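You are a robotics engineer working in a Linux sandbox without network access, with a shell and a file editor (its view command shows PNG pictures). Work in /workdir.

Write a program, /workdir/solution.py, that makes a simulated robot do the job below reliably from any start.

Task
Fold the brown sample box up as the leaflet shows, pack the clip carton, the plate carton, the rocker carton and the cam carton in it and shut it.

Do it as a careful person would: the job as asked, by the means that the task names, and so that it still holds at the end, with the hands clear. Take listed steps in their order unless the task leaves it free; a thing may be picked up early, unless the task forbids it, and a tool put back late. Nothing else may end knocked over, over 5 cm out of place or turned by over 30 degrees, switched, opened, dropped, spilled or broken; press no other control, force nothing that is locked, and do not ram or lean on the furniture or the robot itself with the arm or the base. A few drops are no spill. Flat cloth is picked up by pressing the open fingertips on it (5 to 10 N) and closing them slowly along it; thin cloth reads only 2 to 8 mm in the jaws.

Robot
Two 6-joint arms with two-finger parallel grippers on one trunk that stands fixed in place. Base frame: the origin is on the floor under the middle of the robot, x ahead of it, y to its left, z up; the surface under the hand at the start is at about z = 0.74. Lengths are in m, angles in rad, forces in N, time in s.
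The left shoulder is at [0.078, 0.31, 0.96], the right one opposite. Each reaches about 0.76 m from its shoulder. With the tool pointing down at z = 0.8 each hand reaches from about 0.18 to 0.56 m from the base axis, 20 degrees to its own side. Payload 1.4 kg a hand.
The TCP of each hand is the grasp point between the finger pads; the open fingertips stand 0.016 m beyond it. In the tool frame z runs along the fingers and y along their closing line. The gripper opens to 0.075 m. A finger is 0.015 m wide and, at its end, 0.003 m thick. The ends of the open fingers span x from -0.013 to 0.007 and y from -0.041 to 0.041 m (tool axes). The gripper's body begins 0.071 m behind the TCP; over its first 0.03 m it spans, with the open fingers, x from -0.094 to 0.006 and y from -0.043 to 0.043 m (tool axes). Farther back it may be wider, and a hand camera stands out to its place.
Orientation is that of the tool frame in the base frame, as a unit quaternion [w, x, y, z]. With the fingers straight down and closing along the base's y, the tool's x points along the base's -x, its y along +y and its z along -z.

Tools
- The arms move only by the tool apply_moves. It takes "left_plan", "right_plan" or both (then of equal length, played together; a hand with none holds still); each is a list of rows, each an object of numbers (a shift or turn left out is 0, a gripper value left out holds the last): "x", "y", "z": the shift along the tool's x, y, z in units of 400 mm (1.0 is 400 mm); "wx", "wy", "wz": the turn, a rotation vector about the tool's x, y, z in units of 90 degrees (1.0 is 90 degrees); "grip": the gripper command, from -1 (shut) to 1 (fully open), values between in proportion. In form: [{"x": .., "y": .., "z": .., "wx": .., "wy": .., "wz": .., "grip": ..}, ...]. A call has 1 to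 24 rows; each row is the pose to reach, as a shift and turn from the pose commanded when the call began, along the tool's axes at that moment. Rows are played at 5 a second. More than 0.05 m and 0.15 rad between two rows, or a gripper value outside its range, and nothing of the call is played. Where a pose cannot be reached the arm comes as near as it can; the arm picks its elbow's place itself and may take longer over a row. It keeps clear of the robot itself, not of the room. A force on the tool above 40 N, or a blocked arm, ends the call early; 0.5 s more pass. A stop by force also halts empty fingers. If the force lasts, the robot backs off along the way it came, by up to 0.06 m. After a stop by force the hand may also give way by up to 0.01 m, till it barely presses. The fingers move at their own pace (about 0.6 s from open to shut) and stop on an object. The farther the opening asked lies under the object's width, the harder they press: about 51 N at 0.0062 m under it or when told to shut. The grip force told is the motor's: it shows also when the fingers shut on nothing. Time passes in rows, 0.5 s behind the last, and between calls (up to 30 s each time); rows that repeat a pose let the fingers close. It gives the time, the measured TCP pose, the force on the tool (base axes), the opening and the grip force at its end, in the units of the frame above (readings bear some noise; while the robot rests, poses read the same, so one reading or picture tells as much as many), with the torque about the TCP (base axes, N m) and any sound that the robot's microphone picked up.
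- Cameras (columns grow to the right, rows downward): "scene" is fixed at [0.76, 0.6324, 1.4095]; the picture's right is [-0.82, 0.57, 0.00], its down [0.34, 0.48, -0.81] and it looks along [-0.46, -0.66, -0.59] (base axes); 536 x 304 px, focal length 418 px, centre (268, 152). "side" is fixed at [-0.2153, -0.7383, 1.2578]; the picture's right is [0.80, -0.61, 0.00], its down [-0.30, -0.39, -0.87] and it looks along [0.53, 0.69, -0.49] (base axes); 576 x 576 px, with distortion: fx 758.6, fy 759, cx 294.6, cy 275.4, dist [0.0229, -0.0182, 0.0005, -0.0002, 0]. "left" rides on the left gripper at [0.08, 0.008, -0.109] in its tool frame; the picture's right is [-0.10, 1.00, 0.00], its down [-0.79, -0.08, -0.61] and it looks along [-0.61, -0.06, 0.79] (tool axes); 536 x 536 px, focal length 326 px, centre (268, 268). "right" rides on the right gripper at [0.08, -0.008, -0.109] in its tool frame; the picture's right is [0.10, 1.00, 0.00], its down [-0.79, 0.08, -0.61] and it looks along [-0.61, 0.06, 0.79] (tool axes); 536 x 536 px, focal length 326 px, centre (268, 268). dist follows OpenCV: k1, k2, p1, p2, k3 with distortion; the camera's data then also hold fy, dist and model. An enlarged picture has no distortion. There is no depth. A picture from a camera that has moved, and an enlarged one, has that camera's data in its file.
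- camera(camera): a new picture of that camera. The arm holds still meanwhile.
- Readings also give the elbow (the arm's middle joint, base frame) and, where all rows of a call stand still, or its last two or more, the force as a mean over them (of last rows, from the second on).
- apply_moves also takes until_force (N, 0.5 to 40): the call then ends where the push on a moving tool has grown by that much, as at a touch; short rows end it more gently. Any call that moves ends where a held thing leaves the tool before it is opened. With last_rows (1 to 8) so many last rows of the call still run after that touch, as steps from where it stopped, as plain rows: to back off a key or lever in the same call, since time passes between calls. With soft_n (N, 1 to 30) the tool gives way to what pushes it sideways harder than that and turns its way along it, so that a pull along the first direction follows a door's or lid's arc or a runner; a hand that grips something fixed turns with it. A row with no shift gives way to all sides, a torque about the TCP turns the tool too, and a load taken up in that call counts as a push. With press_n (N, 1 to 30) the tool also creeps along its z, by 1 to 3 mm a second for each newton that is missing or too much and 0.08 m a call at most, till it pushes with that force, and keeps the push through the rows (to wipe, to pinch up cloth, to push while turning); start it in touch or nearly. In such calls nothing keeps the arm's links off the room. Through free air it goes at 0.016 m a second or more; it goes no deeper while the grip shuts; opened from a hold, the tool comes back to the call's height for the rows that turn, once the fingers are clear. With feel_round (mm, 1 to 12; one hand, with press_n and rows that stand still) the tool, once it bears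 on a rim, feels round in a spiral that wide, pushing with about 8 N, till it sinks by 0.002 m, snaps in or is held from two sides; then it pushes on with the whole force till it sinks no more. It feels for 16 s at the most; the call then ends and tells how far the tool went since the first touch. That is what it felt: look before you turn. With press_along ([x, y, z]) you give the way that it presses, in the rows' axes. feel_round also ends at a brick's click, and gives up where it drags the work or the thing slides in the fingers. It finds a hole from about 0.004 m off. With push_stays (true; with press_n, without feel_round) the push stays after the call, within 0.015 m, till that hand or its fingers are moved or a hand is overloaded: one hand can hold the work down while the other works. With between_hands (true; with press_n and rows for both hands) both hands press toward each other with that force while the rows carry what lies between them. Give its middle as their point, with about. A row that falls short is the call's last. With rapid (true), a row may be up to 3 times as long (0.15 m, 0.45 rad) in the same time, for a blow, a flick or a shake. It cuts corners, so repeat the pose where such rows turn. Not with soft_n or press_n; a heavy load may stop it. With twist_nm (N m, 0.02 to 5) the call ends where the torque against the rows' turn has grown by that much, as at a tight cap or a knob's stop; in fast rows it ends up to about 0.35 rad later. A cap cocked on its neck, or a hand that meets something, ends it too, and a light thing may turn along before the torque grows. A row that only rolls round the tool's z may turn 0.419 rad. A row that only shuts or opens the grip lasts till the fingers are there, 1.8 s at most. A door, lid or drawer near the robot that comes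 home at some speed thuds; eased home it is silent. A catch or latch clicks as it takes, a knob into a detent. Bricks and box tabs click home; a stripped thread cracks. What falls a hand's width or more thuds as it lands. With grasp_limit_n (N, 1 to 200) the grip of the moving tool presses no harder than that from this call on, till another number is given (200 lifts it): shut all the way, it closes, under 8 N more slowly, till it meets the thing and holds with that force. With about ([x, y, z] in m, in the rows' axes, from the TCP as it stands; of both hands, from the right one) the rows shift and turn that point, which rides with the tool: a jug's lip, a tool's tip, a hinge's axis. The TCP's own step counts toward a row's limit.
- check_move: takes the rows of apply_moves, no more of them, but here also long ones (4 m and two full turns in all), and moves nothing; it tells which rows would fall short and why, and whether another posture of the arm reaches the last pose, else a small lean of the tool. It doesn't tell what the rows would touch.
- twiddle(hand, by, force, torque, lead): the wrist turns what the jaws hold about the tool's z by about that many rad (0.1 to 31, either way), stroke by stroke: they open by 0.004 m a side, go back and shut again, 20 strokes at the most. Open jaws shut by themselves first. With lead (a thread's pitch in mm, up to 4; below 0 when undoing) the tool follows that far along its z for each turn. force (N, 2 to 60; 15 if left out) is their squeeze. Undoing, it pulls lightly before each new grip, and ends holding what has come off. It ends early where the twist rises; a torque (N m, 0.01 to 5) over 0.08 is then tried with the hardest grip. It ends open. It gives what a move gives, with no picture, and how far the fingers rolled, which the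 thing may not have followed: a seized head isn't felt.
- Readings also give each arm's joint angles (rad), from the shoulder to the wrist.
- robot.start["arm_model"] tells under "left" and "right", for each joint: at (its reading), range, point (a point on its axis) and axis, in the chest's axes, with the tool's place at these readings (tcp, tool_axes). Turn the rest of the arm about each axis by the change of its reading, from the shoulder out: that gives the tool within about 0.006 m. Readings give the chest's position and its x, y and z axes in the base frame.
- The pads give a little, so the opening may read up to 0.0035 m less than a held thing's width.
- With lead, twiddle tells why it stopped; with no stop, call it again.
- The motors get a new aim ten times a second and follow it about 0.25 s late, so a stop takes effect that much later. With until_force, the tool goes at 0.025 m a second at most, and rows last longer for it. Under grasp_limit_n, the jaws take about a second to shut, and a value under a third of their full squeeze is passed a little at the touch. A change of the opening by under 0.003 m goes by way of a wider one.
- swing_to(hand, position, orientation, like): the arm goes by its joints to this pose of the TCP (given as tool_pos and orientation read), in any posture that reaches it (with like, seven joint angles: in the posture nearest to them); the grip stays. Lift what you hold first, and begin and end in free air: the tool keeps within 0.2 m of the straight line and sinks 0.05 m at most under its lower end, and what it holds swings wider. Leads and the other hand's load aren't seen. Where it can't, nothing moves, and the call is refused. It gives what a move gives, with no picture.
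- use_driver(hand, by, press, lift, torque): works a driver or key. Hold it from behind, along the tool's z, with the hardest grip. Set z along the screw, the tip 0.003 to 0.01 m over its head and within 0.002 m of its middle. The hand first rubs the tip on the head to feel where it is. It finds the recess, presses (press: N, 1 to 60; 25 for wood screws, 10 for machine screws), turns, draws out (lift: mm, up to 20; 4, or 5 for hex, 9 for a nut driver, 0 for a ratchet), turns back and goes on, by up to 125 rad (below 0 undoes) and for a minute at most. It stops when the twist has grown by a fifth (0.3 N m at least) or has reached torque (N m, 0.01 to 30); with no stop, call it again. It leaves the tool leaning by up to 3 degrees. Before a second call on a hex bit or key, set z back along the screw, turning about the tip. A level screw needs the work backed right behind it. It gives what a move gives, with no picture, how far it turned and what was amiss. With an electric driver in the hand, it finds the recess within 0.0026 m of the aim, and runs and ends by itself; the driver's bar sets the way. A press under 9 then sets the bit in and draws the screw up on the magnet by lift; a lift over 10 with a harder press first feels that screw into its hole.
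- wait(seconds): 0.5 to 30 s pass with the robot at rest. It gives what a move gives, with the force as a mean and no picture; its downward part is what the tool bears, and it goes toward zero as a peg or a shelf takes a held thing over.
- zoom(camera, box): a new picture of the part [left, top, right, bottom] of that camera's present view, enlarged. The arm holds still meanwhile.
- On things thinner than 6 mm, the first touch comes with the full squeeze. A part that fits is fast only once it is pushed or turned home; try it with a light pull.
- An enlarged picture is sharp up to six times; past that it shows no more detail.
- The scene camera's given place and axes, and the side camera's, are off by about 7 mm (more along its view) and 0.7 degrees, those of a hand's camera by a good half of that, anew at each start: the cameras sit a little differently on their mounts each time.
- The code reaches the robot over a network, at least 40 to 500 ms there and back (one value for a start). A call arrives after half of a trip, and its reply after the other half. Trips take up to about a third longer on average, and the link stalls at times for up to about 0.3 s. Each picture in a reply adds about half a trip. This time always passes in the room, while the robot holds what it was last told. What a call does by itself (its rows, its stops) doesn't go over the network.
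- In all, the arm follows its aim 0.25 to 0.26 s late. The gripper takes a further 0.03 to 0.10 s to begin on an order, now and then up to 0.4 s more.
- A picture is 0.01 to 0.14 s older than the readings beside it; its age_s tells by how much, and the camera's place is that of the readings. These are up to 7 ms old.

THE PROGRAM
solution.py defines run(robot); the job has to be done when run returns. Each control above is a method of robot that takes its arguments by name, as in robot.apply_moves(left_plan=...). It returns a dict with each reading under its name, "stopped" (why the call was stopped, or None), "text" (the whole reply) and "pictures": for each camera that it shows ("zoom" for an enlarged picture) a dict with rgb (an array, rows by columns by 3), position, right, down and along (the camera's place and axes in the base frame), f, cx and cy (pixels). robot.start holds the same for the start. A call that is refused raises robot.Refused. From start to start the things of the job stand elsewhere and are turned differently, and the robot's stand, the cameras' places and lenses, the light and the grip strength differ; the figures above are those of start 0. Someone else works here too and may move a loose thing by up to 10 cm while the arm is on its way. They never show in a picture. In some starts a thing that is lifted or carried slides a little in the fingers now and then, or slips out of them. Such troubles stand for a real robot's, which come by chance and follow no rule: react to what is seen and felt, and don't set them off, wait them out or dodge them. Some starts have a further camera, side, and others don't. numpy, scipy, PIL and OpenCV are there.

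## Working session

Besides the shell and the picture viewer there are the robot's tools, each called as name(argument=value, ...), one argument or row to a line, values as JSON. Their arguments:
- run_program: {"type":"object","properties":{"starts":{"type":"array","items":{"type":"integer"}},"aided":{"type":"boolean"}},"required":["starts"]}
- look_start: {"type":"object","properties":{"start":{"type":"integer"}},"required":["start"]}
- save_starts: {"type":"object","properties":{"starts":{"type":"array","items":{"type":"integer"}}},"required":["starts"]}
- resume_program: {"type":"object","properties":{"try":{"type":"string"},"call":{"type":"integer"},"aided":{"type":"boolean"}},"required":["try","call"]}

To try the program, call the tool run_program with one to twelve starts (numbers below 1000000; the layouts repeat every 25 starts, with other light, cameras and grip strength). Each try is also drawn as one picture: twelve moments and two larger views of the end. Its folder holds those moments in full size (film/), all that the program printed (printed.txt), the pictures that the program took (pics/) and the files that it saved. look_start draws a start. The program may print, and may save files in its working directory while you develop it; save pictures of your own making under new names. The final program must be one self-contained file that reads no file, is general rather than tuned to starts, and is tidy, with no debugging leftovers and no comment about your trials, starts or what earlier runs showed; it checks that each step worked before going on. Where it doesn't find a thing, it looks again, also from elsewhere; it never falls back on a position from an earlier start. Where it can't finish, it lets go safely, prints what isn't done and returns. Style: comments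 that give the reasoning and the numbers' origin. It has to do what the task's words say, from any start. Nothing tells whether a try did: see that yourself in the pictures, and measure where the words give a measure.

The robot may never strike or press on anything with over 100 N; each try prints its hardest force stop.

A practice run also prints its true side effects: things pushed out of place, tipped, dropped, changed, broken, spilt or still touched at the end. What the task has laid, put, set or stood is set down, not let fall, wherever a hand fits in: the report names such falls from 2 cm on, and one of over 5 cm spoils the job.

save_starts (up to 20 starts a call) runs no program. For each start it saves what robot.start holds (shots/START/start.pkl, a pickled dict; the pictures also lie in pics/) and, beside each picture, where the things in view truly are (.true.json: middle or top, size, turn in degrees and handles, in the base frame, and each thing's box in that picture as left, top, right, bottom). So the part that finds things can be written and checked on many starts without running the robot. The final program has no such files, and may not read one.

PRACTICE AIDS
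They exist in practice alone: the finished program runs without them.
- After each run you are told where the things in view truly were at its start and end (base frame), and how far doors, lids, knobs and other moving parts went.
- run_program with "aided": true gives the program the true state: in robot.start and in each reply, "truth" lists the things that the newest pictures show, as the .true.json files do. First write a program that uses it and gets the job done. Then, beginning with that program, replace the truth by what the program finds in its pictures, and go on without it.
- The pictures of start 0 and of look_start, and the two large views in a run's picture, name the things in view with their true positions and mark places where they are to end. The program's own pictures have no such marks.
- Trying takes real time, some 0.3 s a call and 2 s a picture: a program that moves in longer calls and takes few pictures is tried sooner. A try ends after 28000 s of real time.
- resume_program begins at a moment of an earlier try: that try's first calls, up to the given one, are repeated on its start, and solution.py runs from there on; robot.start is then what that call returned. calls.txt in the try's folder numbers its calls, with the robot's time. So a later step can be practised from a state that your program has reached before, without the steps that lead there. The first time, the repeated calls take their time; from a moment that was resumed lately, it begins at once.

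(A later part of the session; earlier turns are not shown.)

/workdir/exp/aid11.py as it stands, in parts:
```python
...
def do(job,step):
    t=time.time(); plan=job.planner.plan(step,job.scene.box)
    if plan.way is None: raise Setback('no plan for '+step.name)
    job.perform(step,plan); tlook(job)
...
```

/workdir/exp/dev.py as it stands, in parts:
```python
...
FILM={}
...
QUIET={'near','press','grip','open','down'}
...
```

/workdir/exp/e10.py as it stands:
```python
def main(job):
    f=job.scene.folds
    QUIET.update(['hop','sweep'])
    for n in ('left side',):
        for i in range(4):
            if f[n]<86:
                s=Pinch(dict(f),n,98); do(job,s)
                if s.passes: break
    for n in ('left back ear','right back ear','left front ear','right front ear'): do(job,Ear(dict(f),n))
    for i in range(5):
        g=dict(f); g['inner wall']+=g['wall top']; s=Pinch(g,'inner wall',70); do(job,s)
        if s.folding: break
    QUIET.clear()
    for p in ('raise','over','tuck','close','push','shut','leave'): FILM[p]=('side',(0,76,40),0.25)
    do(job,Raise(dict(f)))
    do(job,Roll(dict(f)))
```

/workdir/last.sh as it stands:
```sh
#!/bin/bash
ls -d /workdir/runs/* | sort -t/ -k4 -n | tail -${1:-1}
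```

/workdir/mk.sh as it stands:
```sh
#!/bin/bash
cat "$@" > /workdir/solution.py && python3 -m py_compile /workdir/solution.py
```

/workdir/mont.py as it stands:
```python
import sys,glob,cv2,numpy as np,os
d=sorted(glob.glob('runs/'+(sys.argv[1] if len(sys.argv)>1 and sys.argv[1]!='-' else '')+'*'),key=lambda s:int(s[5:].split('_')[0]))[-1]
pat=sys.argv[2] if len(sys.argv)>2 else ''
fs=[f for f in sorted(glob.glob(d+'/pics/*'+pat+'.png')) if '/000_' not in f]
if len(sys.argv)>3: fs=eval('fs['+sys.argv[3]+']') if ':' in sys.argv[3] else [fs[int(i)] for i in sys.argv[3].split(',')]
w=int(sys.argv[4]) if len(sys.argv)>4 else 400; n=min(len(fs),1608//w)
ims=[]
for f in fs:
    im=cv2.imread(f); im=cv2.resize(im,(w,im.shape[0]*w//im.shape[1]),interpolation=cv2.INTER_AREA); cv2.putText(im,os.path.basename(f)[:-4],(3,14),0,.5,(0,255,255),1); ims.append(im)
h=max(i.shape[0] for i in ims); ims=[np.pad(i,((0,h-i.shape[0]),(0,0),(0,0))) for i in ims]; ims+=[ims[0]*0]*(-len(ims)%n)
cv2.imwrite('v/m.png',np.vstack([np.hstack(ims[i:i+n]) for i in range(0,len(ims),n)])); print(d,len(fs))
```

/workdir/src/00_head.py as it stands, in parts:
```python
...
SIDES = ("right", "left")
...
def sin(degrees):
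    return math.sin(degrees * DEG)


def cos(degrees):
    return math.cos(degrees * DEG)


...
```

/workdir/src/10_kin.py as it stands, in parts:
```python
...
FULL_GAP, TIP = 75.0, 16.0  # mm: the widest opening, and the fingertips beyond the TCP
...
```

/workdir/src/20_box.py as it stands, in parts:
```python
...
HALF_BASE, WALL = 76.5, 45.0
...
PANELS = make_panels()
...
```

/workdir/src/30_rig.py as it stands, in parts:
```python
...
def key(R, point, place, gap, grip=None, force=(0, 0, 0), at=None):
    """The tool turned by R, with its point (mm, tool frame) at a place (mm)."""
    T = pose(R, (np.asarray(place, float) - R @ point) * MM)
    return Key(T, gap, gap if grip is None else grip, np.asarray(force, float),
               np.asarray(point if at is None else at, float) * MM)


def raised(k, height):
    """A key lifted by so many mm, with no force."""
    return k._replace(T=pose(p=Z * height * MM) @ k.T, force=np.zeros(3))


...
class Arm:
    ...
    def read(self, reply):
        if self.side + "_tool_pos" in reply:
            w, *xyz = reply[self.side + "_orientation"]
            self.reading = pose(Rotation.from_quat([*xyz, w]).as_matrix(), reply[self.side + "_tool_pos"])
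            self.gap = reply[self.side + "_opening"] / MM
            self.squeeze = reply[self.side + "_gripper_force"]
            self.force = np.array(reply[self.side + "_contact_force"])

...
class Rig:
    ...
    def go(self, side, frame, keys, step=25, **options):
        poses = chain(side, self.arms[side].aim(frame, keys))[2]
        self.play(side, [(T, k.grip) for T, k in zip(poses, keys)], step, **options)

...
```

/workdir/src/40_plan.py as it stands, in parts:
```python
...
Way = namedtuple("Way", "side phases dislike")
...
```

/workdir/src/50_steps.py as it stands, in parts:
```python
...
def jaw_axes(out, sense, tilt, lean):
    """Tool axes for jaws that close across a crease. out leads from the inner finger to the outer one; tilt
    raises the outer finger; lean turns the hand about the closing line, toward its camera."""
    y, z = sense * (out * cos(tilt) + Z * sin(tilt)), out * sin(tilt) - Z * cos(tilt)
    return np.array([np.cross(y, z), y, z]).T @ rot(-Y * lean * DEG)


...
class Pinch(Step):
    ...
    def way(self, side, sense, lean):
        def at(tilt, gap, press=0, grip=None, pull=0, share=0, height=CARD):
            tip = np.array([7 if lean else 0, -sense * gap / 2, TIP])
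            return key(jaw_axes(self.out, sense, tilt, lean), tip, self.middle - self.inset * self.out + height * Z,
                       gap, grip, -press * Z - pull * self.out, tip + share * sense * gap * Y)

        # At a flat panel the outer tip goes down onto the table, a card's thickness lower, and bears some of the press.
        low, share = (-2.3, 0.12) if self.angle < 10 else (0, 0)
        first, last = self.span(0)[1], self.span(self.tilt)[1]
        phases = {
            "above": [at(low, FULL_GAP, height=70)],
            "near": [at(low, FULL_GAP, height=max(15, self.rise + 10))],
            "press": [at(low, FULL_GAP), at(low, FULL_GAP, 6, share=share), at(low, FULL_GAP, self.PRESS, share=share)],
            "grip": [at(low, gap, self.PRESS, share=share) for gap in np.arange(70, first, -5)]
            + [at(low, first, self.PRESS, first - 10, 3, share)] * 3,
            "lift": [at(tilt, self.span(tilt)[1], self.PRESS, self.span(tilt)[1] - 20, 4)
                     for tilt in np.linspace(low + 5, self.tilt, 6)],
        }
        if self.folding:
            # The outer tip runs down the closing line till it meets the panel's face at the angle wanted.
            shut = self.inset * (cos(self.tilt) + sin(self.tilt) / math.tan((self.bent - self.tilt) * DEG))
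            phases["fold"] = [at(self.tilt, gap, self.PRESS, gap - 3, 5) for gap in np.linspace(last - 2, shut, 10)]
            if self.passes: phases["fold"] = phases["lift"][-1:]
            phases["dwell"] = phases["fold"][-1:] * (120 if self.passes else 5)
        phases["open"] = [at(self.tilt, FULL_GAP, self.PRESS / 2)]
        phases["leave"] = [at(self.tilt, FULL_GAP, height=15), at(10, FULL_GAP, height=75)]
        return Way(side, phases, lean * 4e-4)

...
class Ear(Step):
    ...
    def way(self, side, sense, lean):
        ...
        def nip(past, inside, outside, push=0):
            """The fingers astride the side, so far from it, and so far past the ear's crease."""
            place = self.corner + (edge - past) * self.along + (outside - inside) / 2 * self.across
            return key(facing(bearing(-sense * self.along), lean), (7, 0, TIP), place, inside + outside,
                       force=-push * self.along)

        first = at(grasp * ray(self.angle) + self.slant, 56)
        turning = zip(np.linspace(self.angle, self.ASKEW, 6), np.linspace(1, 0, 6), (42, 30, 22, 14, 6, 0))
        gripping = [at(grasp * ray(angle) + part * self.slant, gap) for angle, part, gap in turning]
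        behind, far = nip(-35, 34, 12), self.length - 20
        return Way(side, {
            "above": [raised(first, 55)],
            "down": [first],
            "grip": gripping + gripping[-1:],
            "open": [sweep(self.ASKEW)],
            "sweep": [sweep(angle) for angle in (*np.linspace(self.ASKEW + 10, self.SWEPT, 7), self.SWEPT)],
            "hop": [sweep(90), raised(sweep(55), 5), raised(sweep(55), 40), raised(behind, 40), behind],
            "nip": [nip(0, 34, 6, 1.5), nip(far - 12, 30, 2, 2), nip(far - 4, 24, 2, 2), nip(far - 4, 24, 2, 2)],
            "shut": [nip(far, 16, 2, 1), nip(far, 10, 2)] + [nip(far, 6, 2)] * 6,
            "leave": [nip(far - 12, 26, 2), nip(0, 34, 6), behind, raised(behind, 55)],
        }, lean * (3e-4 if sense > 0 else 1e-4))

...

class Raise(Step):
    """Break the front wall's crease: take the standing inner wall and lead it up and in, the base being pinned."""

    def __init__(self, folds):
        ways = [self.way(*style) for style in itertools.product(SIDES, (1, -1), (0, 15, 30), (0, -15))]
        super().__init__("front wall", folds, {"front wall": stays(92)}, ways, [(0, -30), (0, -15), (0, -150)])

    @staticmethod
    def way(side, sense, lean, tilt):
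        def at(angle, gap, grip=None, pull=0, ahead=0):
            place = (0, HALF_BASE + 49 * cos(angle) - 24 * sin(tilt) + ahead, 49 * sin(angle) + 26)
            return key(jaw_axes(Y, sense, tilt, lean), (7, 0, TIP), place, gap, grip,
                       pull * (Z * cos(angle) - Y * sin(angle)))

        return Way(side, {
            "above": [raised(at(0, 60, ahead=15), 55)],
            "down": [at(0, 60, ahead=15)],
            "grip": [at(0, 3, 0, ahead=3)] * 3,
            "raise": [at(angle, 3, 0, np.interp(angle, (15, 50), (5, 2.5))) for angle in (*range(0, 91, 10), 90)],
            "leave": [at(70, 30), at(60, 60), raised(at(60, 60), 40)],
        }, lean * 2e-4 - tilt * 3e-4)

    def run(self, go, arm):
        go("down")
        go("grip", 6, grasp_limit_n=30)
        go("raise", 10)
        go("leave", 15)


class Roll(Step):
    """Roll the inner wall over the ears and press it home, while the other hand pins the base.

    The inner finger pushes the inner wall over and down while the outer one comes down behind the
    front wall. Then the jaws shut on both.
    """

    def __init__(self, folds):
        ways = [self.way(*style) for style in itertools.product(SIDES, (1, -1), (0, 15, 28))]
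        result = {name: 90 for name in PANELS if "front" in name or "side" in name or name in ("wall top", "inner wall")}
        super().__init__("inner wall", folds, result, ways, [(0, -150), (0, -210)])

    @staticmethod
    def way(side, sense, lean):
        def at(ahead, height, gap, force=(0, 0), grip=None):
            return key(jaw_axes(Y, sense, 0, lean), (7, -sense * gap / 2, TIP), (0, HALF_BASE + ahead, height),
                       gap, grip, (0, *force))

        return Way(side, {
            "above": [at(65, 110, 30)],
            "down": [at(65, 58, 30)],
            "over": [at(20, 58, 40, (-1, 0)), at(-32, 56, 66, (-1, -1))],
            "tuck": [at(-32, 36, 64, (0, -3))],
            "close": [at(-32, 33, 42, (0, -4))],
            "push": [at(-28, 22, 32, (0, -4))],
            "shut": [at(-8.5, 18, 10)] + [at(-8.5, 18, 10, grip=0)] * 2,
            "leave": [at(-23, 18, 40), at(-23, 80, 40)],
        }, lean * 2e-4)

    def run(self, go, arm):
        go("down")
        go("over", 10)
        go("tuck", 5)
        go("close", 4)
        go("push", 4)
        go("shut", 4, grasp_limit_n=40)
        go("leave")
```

resume_program(
  try="019_start11",
  call=62,
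  aided=true,
)

```text
start 11: the program ran to its end; ended at 472 s after 162 calls; force stops 0; side effects: none; picture: runs/029_start11/film.png
truly, at the start (base frame, m): brown sample box middle [0.326, -0.135, 0.741], turned 179.0 degrees; clip carton middle [0.424, 0.205, 0.75], turned -6.0 degrees; brown sample box inside top [0.326, -0.136, 0.743], turned 179.0 degrees; plate carton middle [0.568, 0.138, 0.75], turned 155.0 degrees; rocker carton middle [0.296, 0.133, 0.75], turned -175.0 degrees; cam carton middle [0.393, 0.101, 0.75], turned -72.0 degrees; brown sample box right front ear middle [0.228, -0.032, 0.741], turned to -0.0 degrees (shut 90.0, open 0.0); rocker middle [0.405, 0.303, 0.747], turned -84.0 degrees; brown sample box front wall middle [0.327, -0.035, 0.741], turned to -0.0 degrees (shut 90.0, open 0.0); brown sample box wall top middle [0.328, -0.01, 0.741], turned to -0.0 degrees (shut 90.0, open 0.0); dimmer knob middle [0.33, 0.35, 0.747], turned -90.0 degrees; brown sample box right side middle [0.227, -0.134, 0.741], turned to 0.0 degrees (shut 90.0, open 0.0); brown sample box inner wall middle [0.328, 0.016, 0.741], turned to 0.0 degrees (shut 90.0, open 0.0); rocker middle [0.405, 0.359, 0.747], turned -94.0 degrees; lamp lens middle [0.33, 0.41, 0.746], turned -90.0 degrees; rocker middle [0.405, 0.415, 0.747], turned -87.0 degrees
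truly, at the end (base frame, m): brown sample box middle [0.376, -0.125, 0.742], turned 178.0 degrees; clip carton middle [0.424, 0.205, 0.75], turned -6.0 degrees; brown sample box inside top [0.376, -0.127, 0.743], turned 178.0 degrees; plate carton middle [0.568, 0.138, 0.75], turned 155.0 degrees; rocker carton middle [0.296, 0.133, 0.75], turned -175.0 degrees; cam carton middle [0.393, 0.101, 0.75], turned -72.0 degrees; brown sample box right front ear middle [0.324, -0.038, 0.768], turned to 64.7 degrees (shut 90.0, open 0.0); brown sample box left front ear middle [0.441, -0.041, 0.772], turned to 61.2 degrees (shut 90.0, open 0.0); brown sample box inner wall middle [0.381, 0.007, 0.764], turned to 77.0 degrees (shut 90.0, open 0.0); brown sample box front wall middle [0.379, -0.026, 0.742], turned to 0.4 degrees (shut 90.0, open 0.0); brown sample box wall top middle [0.38, 0.0, 0.742], turned to 2.9 degrees (shut 90.0, open 0.0); brown sample box lid middle [0.369, -0.319, 0.741], turned to 0.1 degrees (shut 90.0, open 0.0); brown sample box back wall middle [0.372, -0.225, 0.742], turned to -0.2 degrees (shut 90.0, open 0.0); brown sample box right back ear middle [0.314, -0.209, 0.768], turned to 61.3 degrees (shut 90.0, open 0.0); brown sample box left back ear middle [0.437, -0.213, 0.771], turned to 61.5 degrees (shut 90.0, open 0.0); brown sample box right side middle [0.295, -0.122, 0.764], turned to 79.6 degrees (shut 90.0, open 0.0)
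truly, parts that move: brown sample box right front ear turns from 90 (shut) to 0 (open) degrees: -0 at the start, -0.7 to 127.7 on the way, 64.7 at the end; brown sample box front wall turns from 90 (shut) to 0 (open) degrees: -0 at the start, -0.1 to 5.8 on the way, 0.4 at the end; brown sample box wall top turns from 90 (shut) to 0 (open) degrees: -0 at the start, -0.5 to 14.7 on the way, 2.9 at the end; brown sample box right side turns from 90 (shut) to 0 (open) degrees: 0 at the start, 0 to 89.3 on the way, 79.6 at the end; brown sample box inner wall turns from 90 (shut) to 0 (open) degrees: 0 at the start, -0.1 to 142.5 on the way, 77 at the end; brown sample box right back ear turns from 90 (shut) to 0 (open) degrees: -0.7 at the start, -0.7 to 122 on the way, 61.3 at the end; brown sample box back wall turns from 90 (shut) to 0 (open) degrees: 0.1 at the start, -1 to 7 on the way, -0.2 at the end; brown sample box left side turns from 90 (shut) to 0 (open) degrees: 74.7 at the start, 63.5 to 135 on the way, 67.9 at the end
```

```bash
cd /workdir && cat $(./last.sh)/log.txt; python3 mont.py - '' -12: 400
```

```text
  look [ 0.38  -0.123] -1 10 {Rside: 81, Lside: 75}
168s Pinch Lside room 29 Rcam -90 lean 0>-180 | 
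   lift: err [-15.  -1.  -6.] gap 40/58 sq 0 F [ 3.  2. 22.] box [1. 1. 1.] -1 0 {Lside: 132}
   fold: err [-16.  -1.  -6.] gap 38/58 sq 2 F [ 2.  0. 22.] box [1. 1. 1.] -1 0 {Lside: 135}
   dwell: err [-16.  -1.  -6.] gap 38/58 sq 1 F [ 2.  1. 22.] box [-0. -0.  1.] -1 0 {}
   leave: err [-0.  1.  1.] gap 75/75 sq 0 F [-5. -2. -0.] box [-0. -0.  1.] 0 0 {Lside: 80}
  look [ 0.38  -0.123] -1 10 {}
214s Ear Lback ear room 30 Rcam -140 lean 15>-140 | Lcam 45 lean 0>-180
   nip: err [  1. -21.   4.] gap 28/26 sq 0 F [ 3. -6.  1.] box [-0. -0.  2.] 0 0 {Lside: 78, Lback ear: 99}
   shut: err [  0. -26.   5.] gap 10/8 sq 2 F [-3. -6.  2.] box [1. 0. 1.] 0 0 {Lside: 80}
   leave: err [-2. -0. -4.] gap 46/46 sq 0 F [-1.  1. -1.] box [1. 1. 1.] 0 0 {Lback ear: 62}
  look [ 0.381 -0.122] -1 10 {}
251s Ear Rback ear room 20 Rcam 140 lean 0>-180 | Lcam 45 lean 0>-180
   nip: err [ -7. -23.   0.] gap 27/26 sq 1 F [-2. -9.  7.] box [-3.  1.  1.] -1 0 {Rside: 76, Rback ear: 99}
   shut: err [-14. -28.  -4.] gap 9/8 sq 1 F [-1. -7.  5.] box [-3.  1.  1.] -1 0 {Rside: 65, Rback ear: 95}
   leave: err [-2. -2. -3.] gap 46/46 sq 0 F [ 2. -0. -2.] box [-3.  1.  2.] -1 0 {Rback ear: 62}
  look [ 0.378 -0.121] -2 10 {}
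284s Ear Lfront ear room 39 Lcam 140 lean 30>140 | Rcam 135 lean 0>-180
   nip: err [ 6. 25.  4.] gap 26/26 sq 1 F [-3.  9.  2.] box [ 0. -0.  1.] 0 0 {Lside: 65, Lfront ear: 104}
   shut: err [ 7. 29.  4.] gap 8/8 sq 0 F [-1.  6.  2.] box [ 0. -0.  1.] 0 0 {Lfront ear: 112}
   leave: err [-2.  2. -5.] gap 46/46 sq 0 F [ 0. -0. -1.] box [ 0. -0.  2.] -1 0 {Lfront ear: 62}
  look [ 0.378 -0.121] -3 10 {}
318s Ear Rfront ear room 33 Lcam 40 lean 0>-180 | Rcam 90 lean 0>-180
   nip: err [ 1. 30.  7.] gap 28/26 sq 0 F [-2.  9.  2.] box [ 0. -0.  1.] 1 0 {Rside: 81, Rfront ear: 103}
   shut: err [-2. 34.  8.] gap 9/8 sq 0 F [1. 4. 3.] box [ 0. -0.  1.] 1 0 {Rside: 78, Rfront ear: 105}
   leave: err [-0.  2. -4.] gap 46/46 sq 0 F [-0.  1. -1.] box [ 0. -0.  2.] 1 0 {Rfront ear: 65}
  look [ 0.378 -0.121] -2 10 {Rside: 80}
349s Pinch inner wall room 30 Rcam -180 lean 8>164 | 
   lift: err [-6. -5. -5.] gap 61/66 sq 8 F [-2.  5. 20.] box [-0.  2.  2.] -1 0 {wall top: 14, Lside: 68, inner wall: 36, Lfront ear: 60}
   leave: err [ 0. -2.  0.] gap 75/75 sq 0 F [-5. -5. -0.] box [-1. -3.  2.] 0 0 {wall top: 2, inner wall: 13}
  look [ 0.377 -0.124] -2 8 {}
368s Pinch inner wall room 29 Rcam 180 lean 8>-180 | 
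   lift: err [-5. -8. -5.] gap 60/63 sq 7 F [ 1.  5. 21.] box [0. 0. 2.] 0 0 {wall top: 10, inner wall: 53}
   leave: err [ 1. -2.  1.] gap 74/75 sq 0 F [-3. -3.  0.] box [ 0. -1.  2.] 0 0 {wall top: 2, inner wall: 24}
  look [ 0.377 -0.125] -2 8 {}
383s Pinch inner wall room 28 Rcam 180 lean 8>-180 | 
   lift: err [-4. -8. -5.] gap 52/57 sq 0 F [-0.  2. 22.] box [0. 0. 2.] 0 0 {wall top: 10, inner wall: 75}
   leave: err [ 2. -2.  3.] gap 75/75 sq 0 F [-1. -1. -2.] box [-1. -0.  2.] 0 0 {wall top: 3, inner wall: 44}
  look [ 0.376 -0.125] -2 8 {}
399s Pinch inner wall room 27 Rcam 180 lean 8>-180 | 
   lift: err [ -4. -15.  -8.] gap 29/48 sq 0 F [-1.  3. 21.] box [-0.  0.  2.] 0 0 {Rfront ear: 70, wall top: 15, inner wall: 120, Lfront ear: 70}
   fold: err [-4. -8. -5.] gap 22/24 sq 0 F [-2.  4. 21.] box [-0.  0.  2.] 0 0 {Rfront ear: 76, wall top: 12, inner wall: 139, Lfront ear: 76}
   dwell: err [-4. -8. -5.] gap 20/24 sq 0 F [-1.  4. 22.] box [-0.  0.  2.] 0 0 {inner wall: 142}
   leave: err [ 1. -0.  2.] gap 75/75 sq 0 F [-3. -3. -1.] box [-0.  0.  2.] 0 0 {Rfront ear: 65, wall top: 3, inner wall: 77, Lfront ear: 61}
  look [ 0.376 -0.125] -2 9 {}
420s Raise front wall room 36 Lcam 180 lean 15>-180 | Rcam 90 lean 0>-180
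   down: err [-0. -2.  3.] gap 60/60 sq 0 F [-3.  1.  2.] box [-0.  0.  2.] 0 0 {}
   grip: err [1. 1. 1.] gap 10/3 sq 0 F [ 3. -1. -0.] box [-0.  0.  2.] 0 0 {}
   raise: err [-1. 37.  0.] gap 2/3 sq 34 F [-3.  9.  1.] box [ 0. -2. 20.] 0 11 {front wall: 6, back wall: 7, lid: 4}
   leave: err [-1.  1. -5.] gap 60/60 sq 0 F [ 0.  0. -1.] box [-0.  0.  2.] 0 0 {front wall: 0, back wall: 0, lid: 0}
  look [ 0.376 -0.125] -2 10 {}
447s Roll inner wall room 36 Lcam 180 lean 15>-180 | Rcam 90 lean 0>-180
   down: err [ 1. -1.  3.] gap 30/30 sq 0 F [1. 0. 1.] box [-0.  0.  2.] 0 0 {}
   over: err [-0. -4.  0.] gap 66/66 sq 0 F [-2.  4. -0.] box [-0.  0.  2.] 0 0 {}
   tuck: err [-5.  5. -7.] gap 64/64 sq 0 F [ 2. -3.  0.] box [-0.  0.  2.] 0 0 {}
   close: err [ -5.  11. -12.] gap 42/42 sq 0 F [ 3. -4. -1.] box [-0.  0.  2.] 0 0 {}
   push: err [ -6.   9. -11.] gap 32/32 sq 0 F [-1.  1.  0.] box [-0.  0.  2.] 0 0 {}
   shut: err [-2.  1. -3.] gap 0/10 sq 26 F [-0.  1. -0.] box [-0.  0.  2.] 0 0 {}
   leave: err [-1.  0. -6.] gap 40/40 sq 0 F [-3.  2. -1.] box [-0.  0.  2.] 0 0 {}
  look [ 0.376 -0.125] -2 10 {}
runs/029_start11 12
```

View /workdir/v/m.png

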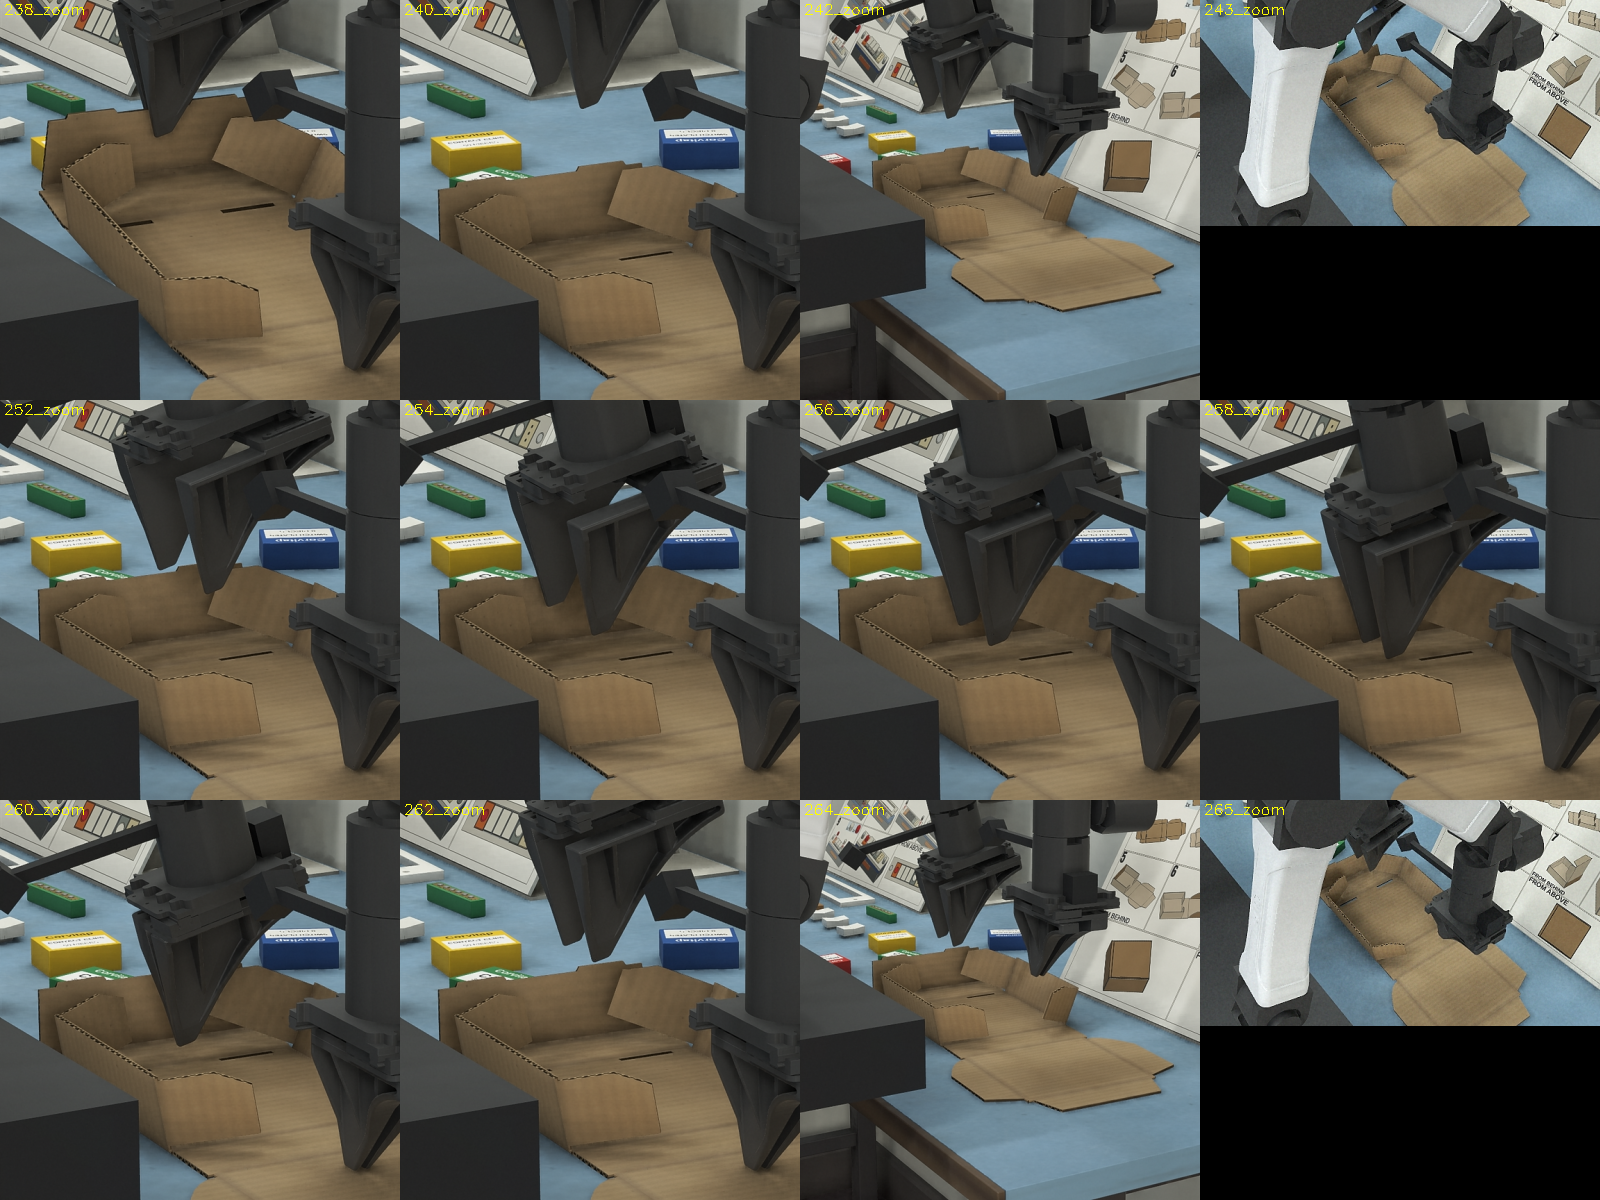

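```bash
cd /workdir && python3 - <<'E'
s=open('src/50_steps.py').read()
s=s.replace("behind, far = nip(-35, 34, 12), self.length - 20","behind, far = nip(-35, 34, 28), self.length - 20")
s=s.replace("[nip(0, 34, 6, 1.5), nip(far - 12, 30, 2, 2), nip(far - 4, 24, 2, 2), nip(far - 4, 24, 2, 2)]","[nip(0, 34, 28, 1), nip(far - 12, 30, 28, 2), nip(far - 4, 26, 2, 2), nip(far - 4, 24, 2, 2)]")
s=s.replace("[nip(far - 12, 26, 2), nip(0, 34, 6), behind, raised(behind, 55)]","[nip(far - 12, 26, 1), nip(-12, 34, 1), nip(-12, 34, 28), raised(nip(-12, 34, 28), 55)]")
s=s.replace("ways, [(0, -30), (0, -15), (0, -150)])","ways, [(0, -30), (0, -15)])")
s=s.replace("(120 if self.passes else 5)","(40 if self.passes else 5)")
open('src/50_steps.py','w').write(s)
E
./mk.sh src/*.py exp/dev.py exp/aid11.py exp/e10.py; python3 mock.py 11 "{'left side':75,'right side':81}" "(0.38,-0.123,0)" | tail -4
```

```text
200s Pinch inner wall room 24 Rcam 180 lean 16>-180 | 
221s Raise front wall room 31 Lcam 180 lean 15>90 | Rcam 180 lean 22>180
244s Roll inner wall room 11 Lcam 180 lean 15>-180 | Rcam 90 lean 0>-180
cpu 1.5937721729278564
```

resume_program(
  try="019_start11",
  call=62,
  aided=true,
)

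```text
start 11: the program ran to its end; ended at 462 s after 159 calls; force stops 0; side effects: none; picture: runs/030_start11/film.png
truly, at the start (base frame, m): brown sample box middle [0.326, -0.135, 0.741], turned 179.0 degrees; clip carton middle [0.424, 0.205, 0.75], turned -6.0 degrees; brown sample box inside top [0.326, -0.136, 0.743], turned 179.0 degrees; plate carton middle [0.568, 0.138, 0.75], turned 155.0 degrees; rocker carton middle [0.296, 0.133, 0.75], turned -175.0 degrees; cam carton middle [0.393, 0.101, 0.75], turned -72.0 degrees; brown sample box right front ear middle [0.228, -0.032, 0.741], turned to -0.0 degrees (shut 90.0, open 0.0); rocker middle [0.405, 0.303, 0.747], turned -84.0 degrees; brown sample box front wall middle [0.327, -0.035, 0.741], turned to -0.0 degrees (shut 90.0, open 0.0); brown sample box wall top middle [0.328, -0.01, 0.741], turned to -0.0 degrees (shut 90.0, open 0.0); dimmer knob middle [0.33, 0.35, 0.747], turned -90.0 degrees; brown sample box right side middle [0.227, -0.134, 0.741], turned to 0.0 degrees (shut 90.0, open 0.0); brown sample box inner wall middle [0.328, 0.016, 0.741], turned to 0.0 degrees (shut 90.0, open 0.0); rocker middle [0.405, 0.359, 0.747], turned -94.0 degrees; lamp lens middle [0.33, 0.41, 0.746], turned -90.0 degrees; rocker middle [0.405, 0.415, 0.747], turned -87.0 degrees
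truly, at the end (base frame, m): brown sample box middle [0.378, -0.167, 0.741], turned 178.0 degrees; clip carton middle [0.424, 0.205, 0.75], turned -6.0 degrees; brown sample box inside top [0.378, -0.169, 0.743], turned 178.0 degrees; plate carton middle [0.568, 0.138, 0.75], turned 155.0 degrees; rocker carton middle [0.296, 0.133, 0.75], turned -175.0 degrees; cam carton middle [0.393, 0.101, 0.75], turned -72.0 degrees; brown sample box inner wall middle [0.381, -0.037, 0.781], turned to 53.5 degrees (shut 90.0, open 0.0); brown sample box wall top middle [0.381, -0.045, 0.758], turned to 3.0 degrees (shut 90.0, open 0.0); brown sample box front wall middle [0.38, -0.069, 0.749], turned to 20.2 degrees (shut 90.0, open 0.0); brown sample box left front ear middle [0.432, -0.094, 0.768], turned to 87.3 degrees (shut 90.0, open 0.0); brown sample box right front ear middle [0.328, -0.091, 0.768], turned to 86.9 degrees (shut 90.0, open 0.0); brown sample box back wall middle [0.375, -0.266, 0.742], turned to 0.1 degrees (shut 90.0, open 0.0); brown sample box left back ear middle [0.431, -0.244, 0.768], turned to 84.3 degrees (shut 90.0, open 0.0); brown sample box right back ear middle [0.321, -0.238, 0.768], turned to 90.3 degrees (shut 90.0, open 0.0); brown sample box lid middle [0.372, -0.36, 0.742], turned to -0.1 degrees (shut 90.0, open 0.0); brown sample box left side middle [0.458, -0.169, 0.764], turned to 80.6 degrees (shut 90.0, open 0.0)
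truly, parts that move: brown sample box right front ear turns from 90 (shut) to 0 (open) degrees: -0 at the start, -1.5 to 172 on the way, 86.9 at the end; brown sample box front wall turns from 90 (shut) to 0 (open) degrees: -0 at the start, -0.6 to 69.3 on the way, 20.2 at the end; brown sample box wall top turns from 90 (shut) to 0 (open) degrees: -0 at the start, -0.5 to 12.9 on the way, 3 at the end; brown sample box right side turns from 90 (shut) to 0 (open) degrees: 0 at the start, 0 to 91.4 on the way, 81.3 at the end; brown sample box inner wall turns from 90 (shut) to 0 (open) degrees: 0 at the start, -0.1 to 144 on the way, 53.5 at the end; brown sample box right back ear turns from 90 (shut) to 0 (open) degrees: -0.7 at the start, -0.7 to 172 on the way, 90.3 at the end; brown sample box back wall turns from 90 (shut) to 0 (open) degrees: 0.1 at the start, -1.3 to 4.3 on the way, 0.1 at the end; brown sample box left side turns from 90 (shut) to 0 (open) degrees: 74.7 at the start, 73.3 to 135.7 on the way, 80.6 at the end
```

```bash
cd /workdir && cat $(./last.sh)/log.txt | grep -v 'lift:\|look'; python3 mont.py - '' -12: 400
```

```text
168s Pinch Lside room 29 Rcam -90 lean 0>-180 | 
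   fold: err [-16.  -1.  -6.] gap 38/58 sq 3 F [ 2.  1. 22.] box [-0. -0.  1.] -1 0 {Lback ear: -2, Lfront ear: -2}
   dwell: err [-16.  -1.  -6.] gap 38/58 sq 3 F [ 2.  1. 22.] box [-0. -0.  1.] -1 0 {}
   leave: err [-1.  1.  1.] gap 75/75 sq 0 F [-0. -0. -1.] box [-0. -0.  1.] -1 0 {Lside: 80}
195s Ear Lback ear room 43 Rcam -140 lean 15>-140 | Lcam -135 lean 0>-180
   nip: err [ 0.  9. -1.] gap 44/26 sq 0 F [-4. -2. -0.] box [-0.  0.  1.] 1 0 {Lside: 76, Lback ear: 128}
   shut: err [1. 2. 1.] gap 13/8 sq 1 F [-1. -0.  0.] box [-0.  0.  1.] 1 0 {Lside: 84, Lback ear: 162}
   leave: err [-3.  1. -4.] gap 62/62 sq 0 F [-3. -0. -1.] box [-0.  0.  2.] 0 0 {Lside: 80, Lback ear: 85}
231s Ear Rback ear room 17 Rcam 140 lean 0>-180 | Lcam 90 lean 0>-180
   nip: err [1. 7. 3.] gap 26/26 sq 0 F [-0. -2. -0.] box [-0.  0.  2.] 0 0 {Rside: 89, Rback ear: 146}
   shut: err [2. 2. 1.] gap 8/8 sq 1 F [2. 0. 1.] box [-0.  0.  1.] 0 0 {Rback ear: 172}
   leave: err [-3.  1. -2.] gap 62/62 sq 0 F [ 0. -1. -2.] box [-0.  0.  2.] 1 0 {Rside: 81, Rback ear: 91}
266s Ear Lfront ear room 41 Lcam 140 lean 30>140 | Rcam 135 lean 0>-180
   nip: err [  1. -11.   4.] gap 43/26 sq 0 F [ 2. -1.  0.] box [-0. -0.  1.] 0 0 {Lside: 75, Lfront ear: 136}
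   shut: err [ 1. -5.  4.] gap 8/8 sq 9 F [ 1. -1. -0.] box [-0. -0.  1.] 0 0 {Lside: 89, Lfront ear: 172}
   leave: err [-1.  0. -6.] gap 62/62 sq 0 F [-3.  1. -1.] box [-0. -0.  2.] 0 0 {Lfront ear: 88}
302s Ear Rfront ear room 31 Lcam 40 lean 0>-180 | Rcam 180 lean 0>-180
   nip: err [  2. -13.   2.] gap 39/26 sq 0 F [-5.  7.  1.] box [-0. -0.  1.] 0 0 {Rfront ear: 140}
   shut: err [ 3. -7.  3.] gap 8/8 sq 20 F [ 3. -5.  0.] box [-0. -0.  2.] 0 0 {Rside: 90, Rfront ear: 172}
   leave: err [-1.  2. -5.] gap 62/62 sq 0 F [ 0.  1. -0.] box [-0. -0.  2.] 0 0 {Rfront ear: 88}
334s Pinch inner wall room 21 Rcam -180 lean 8>164 | 
   leave: err [ 1. -1. -0.] gap 75/75 sq 0 F [-5. -4. -1.] box [-2. -9.  2.] 0 0 {wall top: 2, Lside: 81, inner wall: 13, Lfront ear: 88}
354s Pinch inner wall room 21 Rcam 180 lean 8>-180 | 
   leave: err [ 1. -0.  2.] gap 75/75 sq 0 F [-4. -3.  0.] box [-1. -4.  2.] 0 0 {wall top: 2, Lside: 81, inner wall: 20, Lfront ear: 88}
368s Pinch inner wall room 22 Rcam 180 lean 8>-180 | 
   leave: err [ 0. -1.  2.] gap 75/75 sq 0 F [-2. -1. -1.] box [-1. -6.  2.] 0 0 {wall top: 2, Lside: 81, inner wall: 33, Lfront ear: 88}
383s Pinch inner wall room 25 Rcam 180 lean 16>-180 | 
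   fold: err [-5. -7. -5.] gap 20/23 sq 0 F [-2.  7. 22.] box [0. 0. 2.] 0 0 {wall top: 7, inner wall: 142}
   dwell: err [-6. -7. -5.] gap 19/23 sq 0 F [-2.  5. 20.] box [0. 0. 2.] 0 0 {wall top: 9, inner wall: 144}
   leave: err [ 1. -0.  2.] gap 75/75 sq 0 F [-2. -2. -2.] box [ 0. -1.  2.] 0 0 {wall top: 3, Lside: 81, inner wall: 79, Lfront ear: 88}
406s Raise front wall room 35 Lcam 180 lean 15>90 | Rcam 134 lean 22>150
   down: err [-1. -1.  1.] gap 64/60 sq 0 F [ 2. -2. -0.] box [0. 0. 1.] 0 0 {}
   grip: err [ 1. -1.  1.] gap 2/3 sq 28 F [ 4. -3. -0.] box [0. 0. 1.] 0 0 {wall top: 1, inner wall: 73}
   raise: err [-0. 14.  1.] gap 2/3 sq 28 F [-2.  6.  1.] box [0. 0. 1.] 0 0 {front wall: 69, inner wall: 9}
   leave: err [-1.  1. -5.] gap 60/60 sq 0 F [-2.  1. -1.] box [0. 0. 1.] 0 0 {front wall: 32, wall top: 3, inner wall: 54}
435s Roll inner wall room 22 Lcam 180 lean 15>-180 | Rcam 90 lean 0>-180
   down: err [1. 0. 4.] gap 30/30 sq 0 F [-2.  2.  1.] box [0. 0. 1.] 0 0 {}
   over: err [-0.  1.  1.] gap 66/66 sq 0 F [-2.  3.  1.] box [0. 0. 2.] 0 0 {inner wall: 72}
   tuck: err [-3. 15. -7.] gap 65/64 sq 1 F [-1.  2.  1.] box [0. 0. 2.] 0 0 {front wall: 20}
   close: err [ -4.  36. -11.] gap 42/42 sq 2 F [-4.  9.  2.] box [0. 0. 2.] 0 0 {front wall: 15, wall top: 7, inner wall: 84}
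   push: err [-4. 41. -8.] gap 33/32 sq 2 F [2. 4. 3.] box [0. 0. 2.] 0 0 {front wall: 6, inner wall: 99}
   shut: err [-4. 49. -3.] gap 2/10 sq 33 F [2. 4. 2.] box [0. 0. 2.] 0 0 {front wall: 0, wall top: 4, inner wall: 97}
   leave: err [-3. 13. -9.] gap 40/40 sq 0 F [-0.  2. -0.] box [ 0. -1. 14.] 0 8 {front wall: 35, back wall: 4, inner wall: 67, lid: 3}
runs/030_start11 12
```

View /workdir/v/m.png

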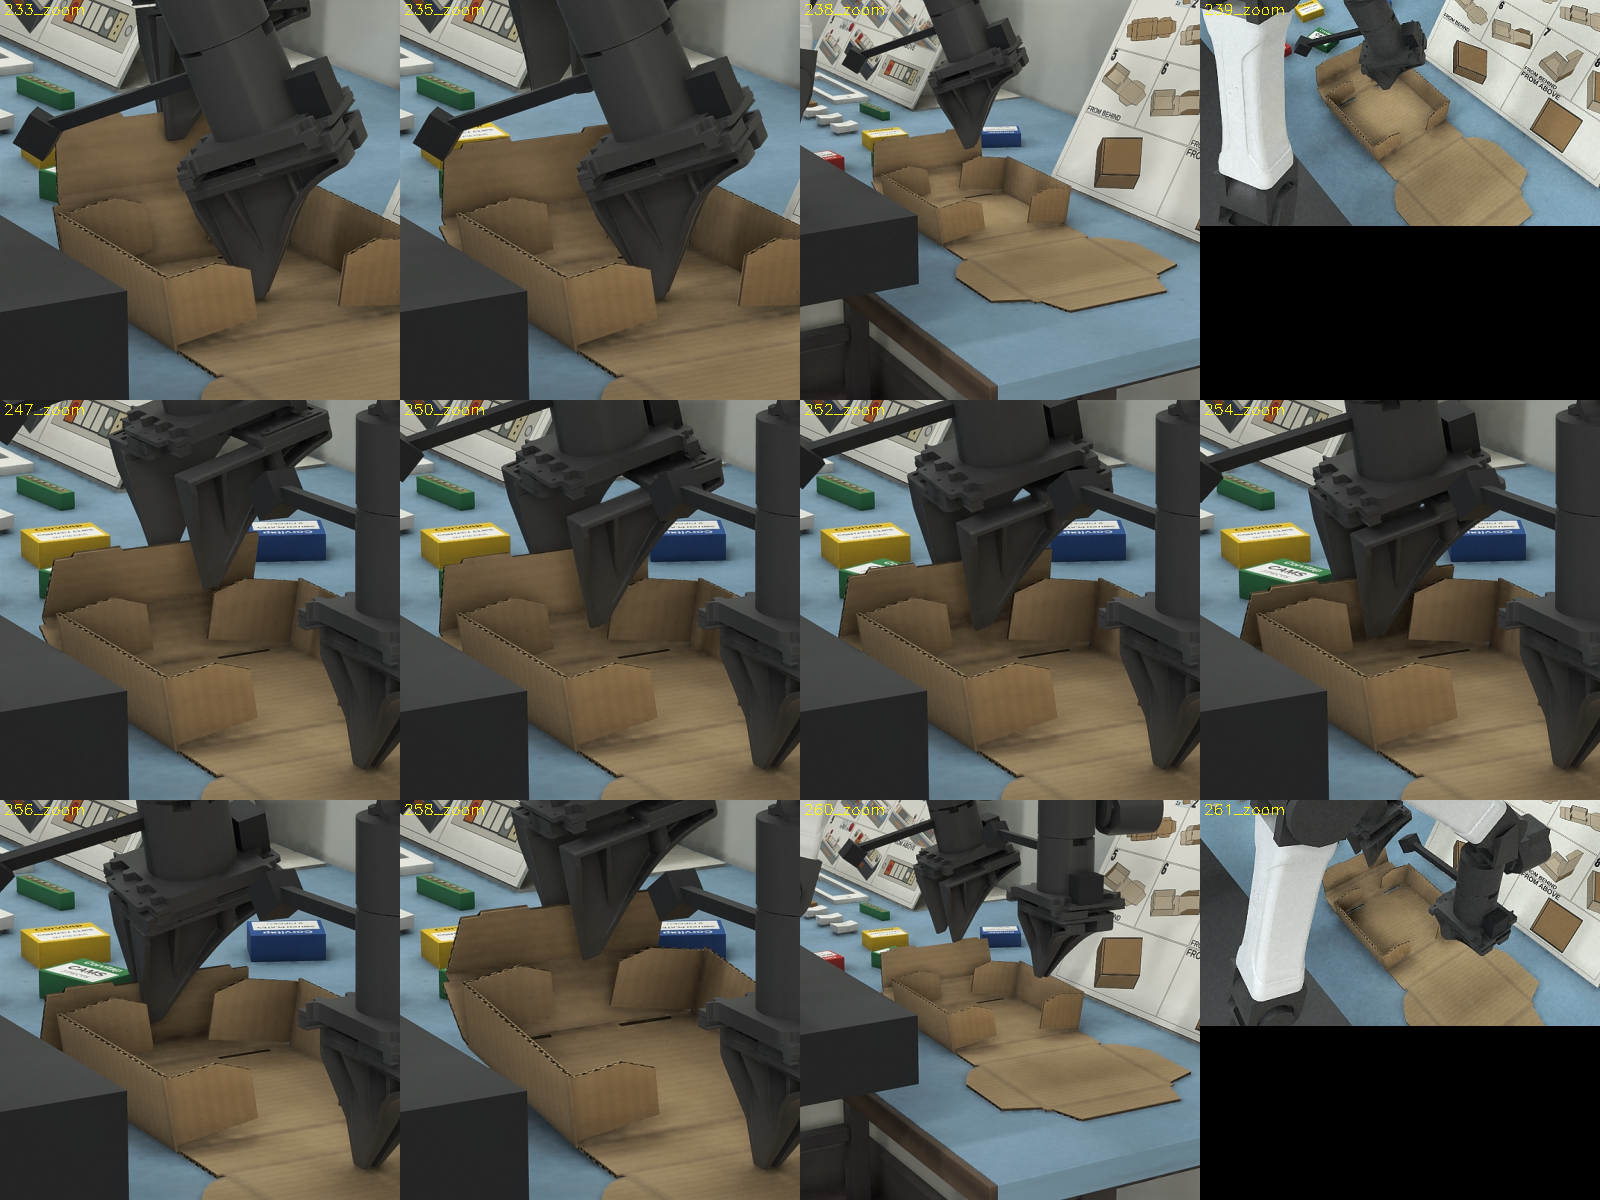

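```bash
cd /workdir && python3 - <<'E'
s=open('src/50_steps.py').read()
old=s[s.index("class Raise(Step):"):]
new='''class Roll(Step):
    """Raise the front wall, roll the inner wall over the ears and press it home, while the other hand pins the base.

    The shut fingers get under the inner wall's lifted edge and take it up. Then the jaws open, the
    inner tip pushing the inner wall down while the outer one backs the front wall, and shut on both.
    """

    def __init__(self, folds):
        self.wall = folds["front wall"]
        ways = [self.way(*style) for style in itertools.product(SIDES, (1, -1), (5, 15, 28), (-35, -25))]
        result = {name: 90 for name in PANELS if "front" in name or "side" in name or name in ("wall top", "inner wall")}
        super().__init__("front wall", folds, result, ways, [(0, -30), (0, -15)])

    def way(self, side, sense, lean, under):
        def at(ahead, height, tilt, gap=3, force=(0, 0), grip=None):
            return key(jaw_axes(Y, sense, tilt, lean), (7, -sense * gap / 2, TIP), (0, HALF_BASE + ahead, height),
                       gap, grip, (0, *force))

        def rising(angle, radius, push):
            return at(radius * cos(angle) + 4 * sin(angle), 2 + radius * sin(angle), under,
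                      force=(-push * sin(angle) - cos(angle), push * cos(angle)))

        if self.wall < 20:
            phases = {
                "above": [at(108, 70, under)],
                "down": [at(108, 4, under)],
                "raise": [at(87, 4, under)] + [rising(angle, 86 - angle / 7, 2.5) for angle in range(10, 91, 10)],
                "over": [at(-15, 72, under, 22, (-2, -1)), at(-31, 56, under + 5, 42, (0, -4))],
            }
        else:
            phases = {
                "above": [at(75, 90, under)],
                "down": [at(65, 14, under)],
                "raise": [rising(angle, 42, 3) for angle in (*range(20, 91, 10), 90, 90)],
                "over": [at(3, 56, under, 18, (-2, 0)), at(-15, 58, under, 28, (-2, 0)), at(-31, 56, under + 5, 42, (-1, -2))],
            }
        return Way(side, {
            **phases,
            "tuck": [at(-33, 44, -20, 39, (0, -4))],
            "close": [at(-28, 32, -10, 32, (0, -5))],
            "push": [at(-20, 22, 0, 23, (0, -5))],
            "shut": [at(-8.5, 18, 0, 10, (0, -3))] + [at(-8.5, 18, 0, 10, (0, -3), 0)] * 2,
            "leave": [at(-23, 18, 0, 40), at(-23, 80, 0, 40)],
        }, abs(lean - 15) * 2e-4 + (under + 35) * 3e-4)

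    def run(self, go, arm):
        go("down")
        go("raise", 10)
        go("over", 8)
        go("tuck", 5)
        go("close", 5)
        go("push", 4)
        go("shut", 4, grasp_limit_n=40)
        go("leave")


'''
s=s.replace(old,new)
open('src/50_steps.py','w').write(s)
E
cat > exp/e11.py <<'E'
def main(job):
    f=job.scene.folds
    QUIET.clear()
    for p in ('raise','over','tuck','close','push','shut','leave'): FILM[p]=('scene',(0,76,40),0.16)
    do(job,Roll(dict(f)))
E
./mk.sh src/*.py exp/dev.py exp/aid11.py exp/e11.py; grep -n "zoom" runs/030_start11/calls.txt | awk '{printf "%s:%s ", $1,$2}'
```

```text
64:64:168.0 66:66:168.5 77:77:195.0 78:78:195.3 95:95:230.8 96:96:231.0 111:111:266.4 112:112:266.6 128:128:302.4 129:129:302.6 144:144:333.6 145:145:333.8 155:155:353.6 156:156:353.9 164:164:368.5 165:165:368.7 173:173:383.5 174:174:383.8 184:184:405.8 185:185:406.0 194:194:427.8 196:196:430.1 199:199:434.7 200:200:435.0 208:208:448.3 210:210:450.6 212:212:452.1 214:214:453.6 216:216:456.3 218:218:458.9 220:220:461.9 221:221:462.1 
```

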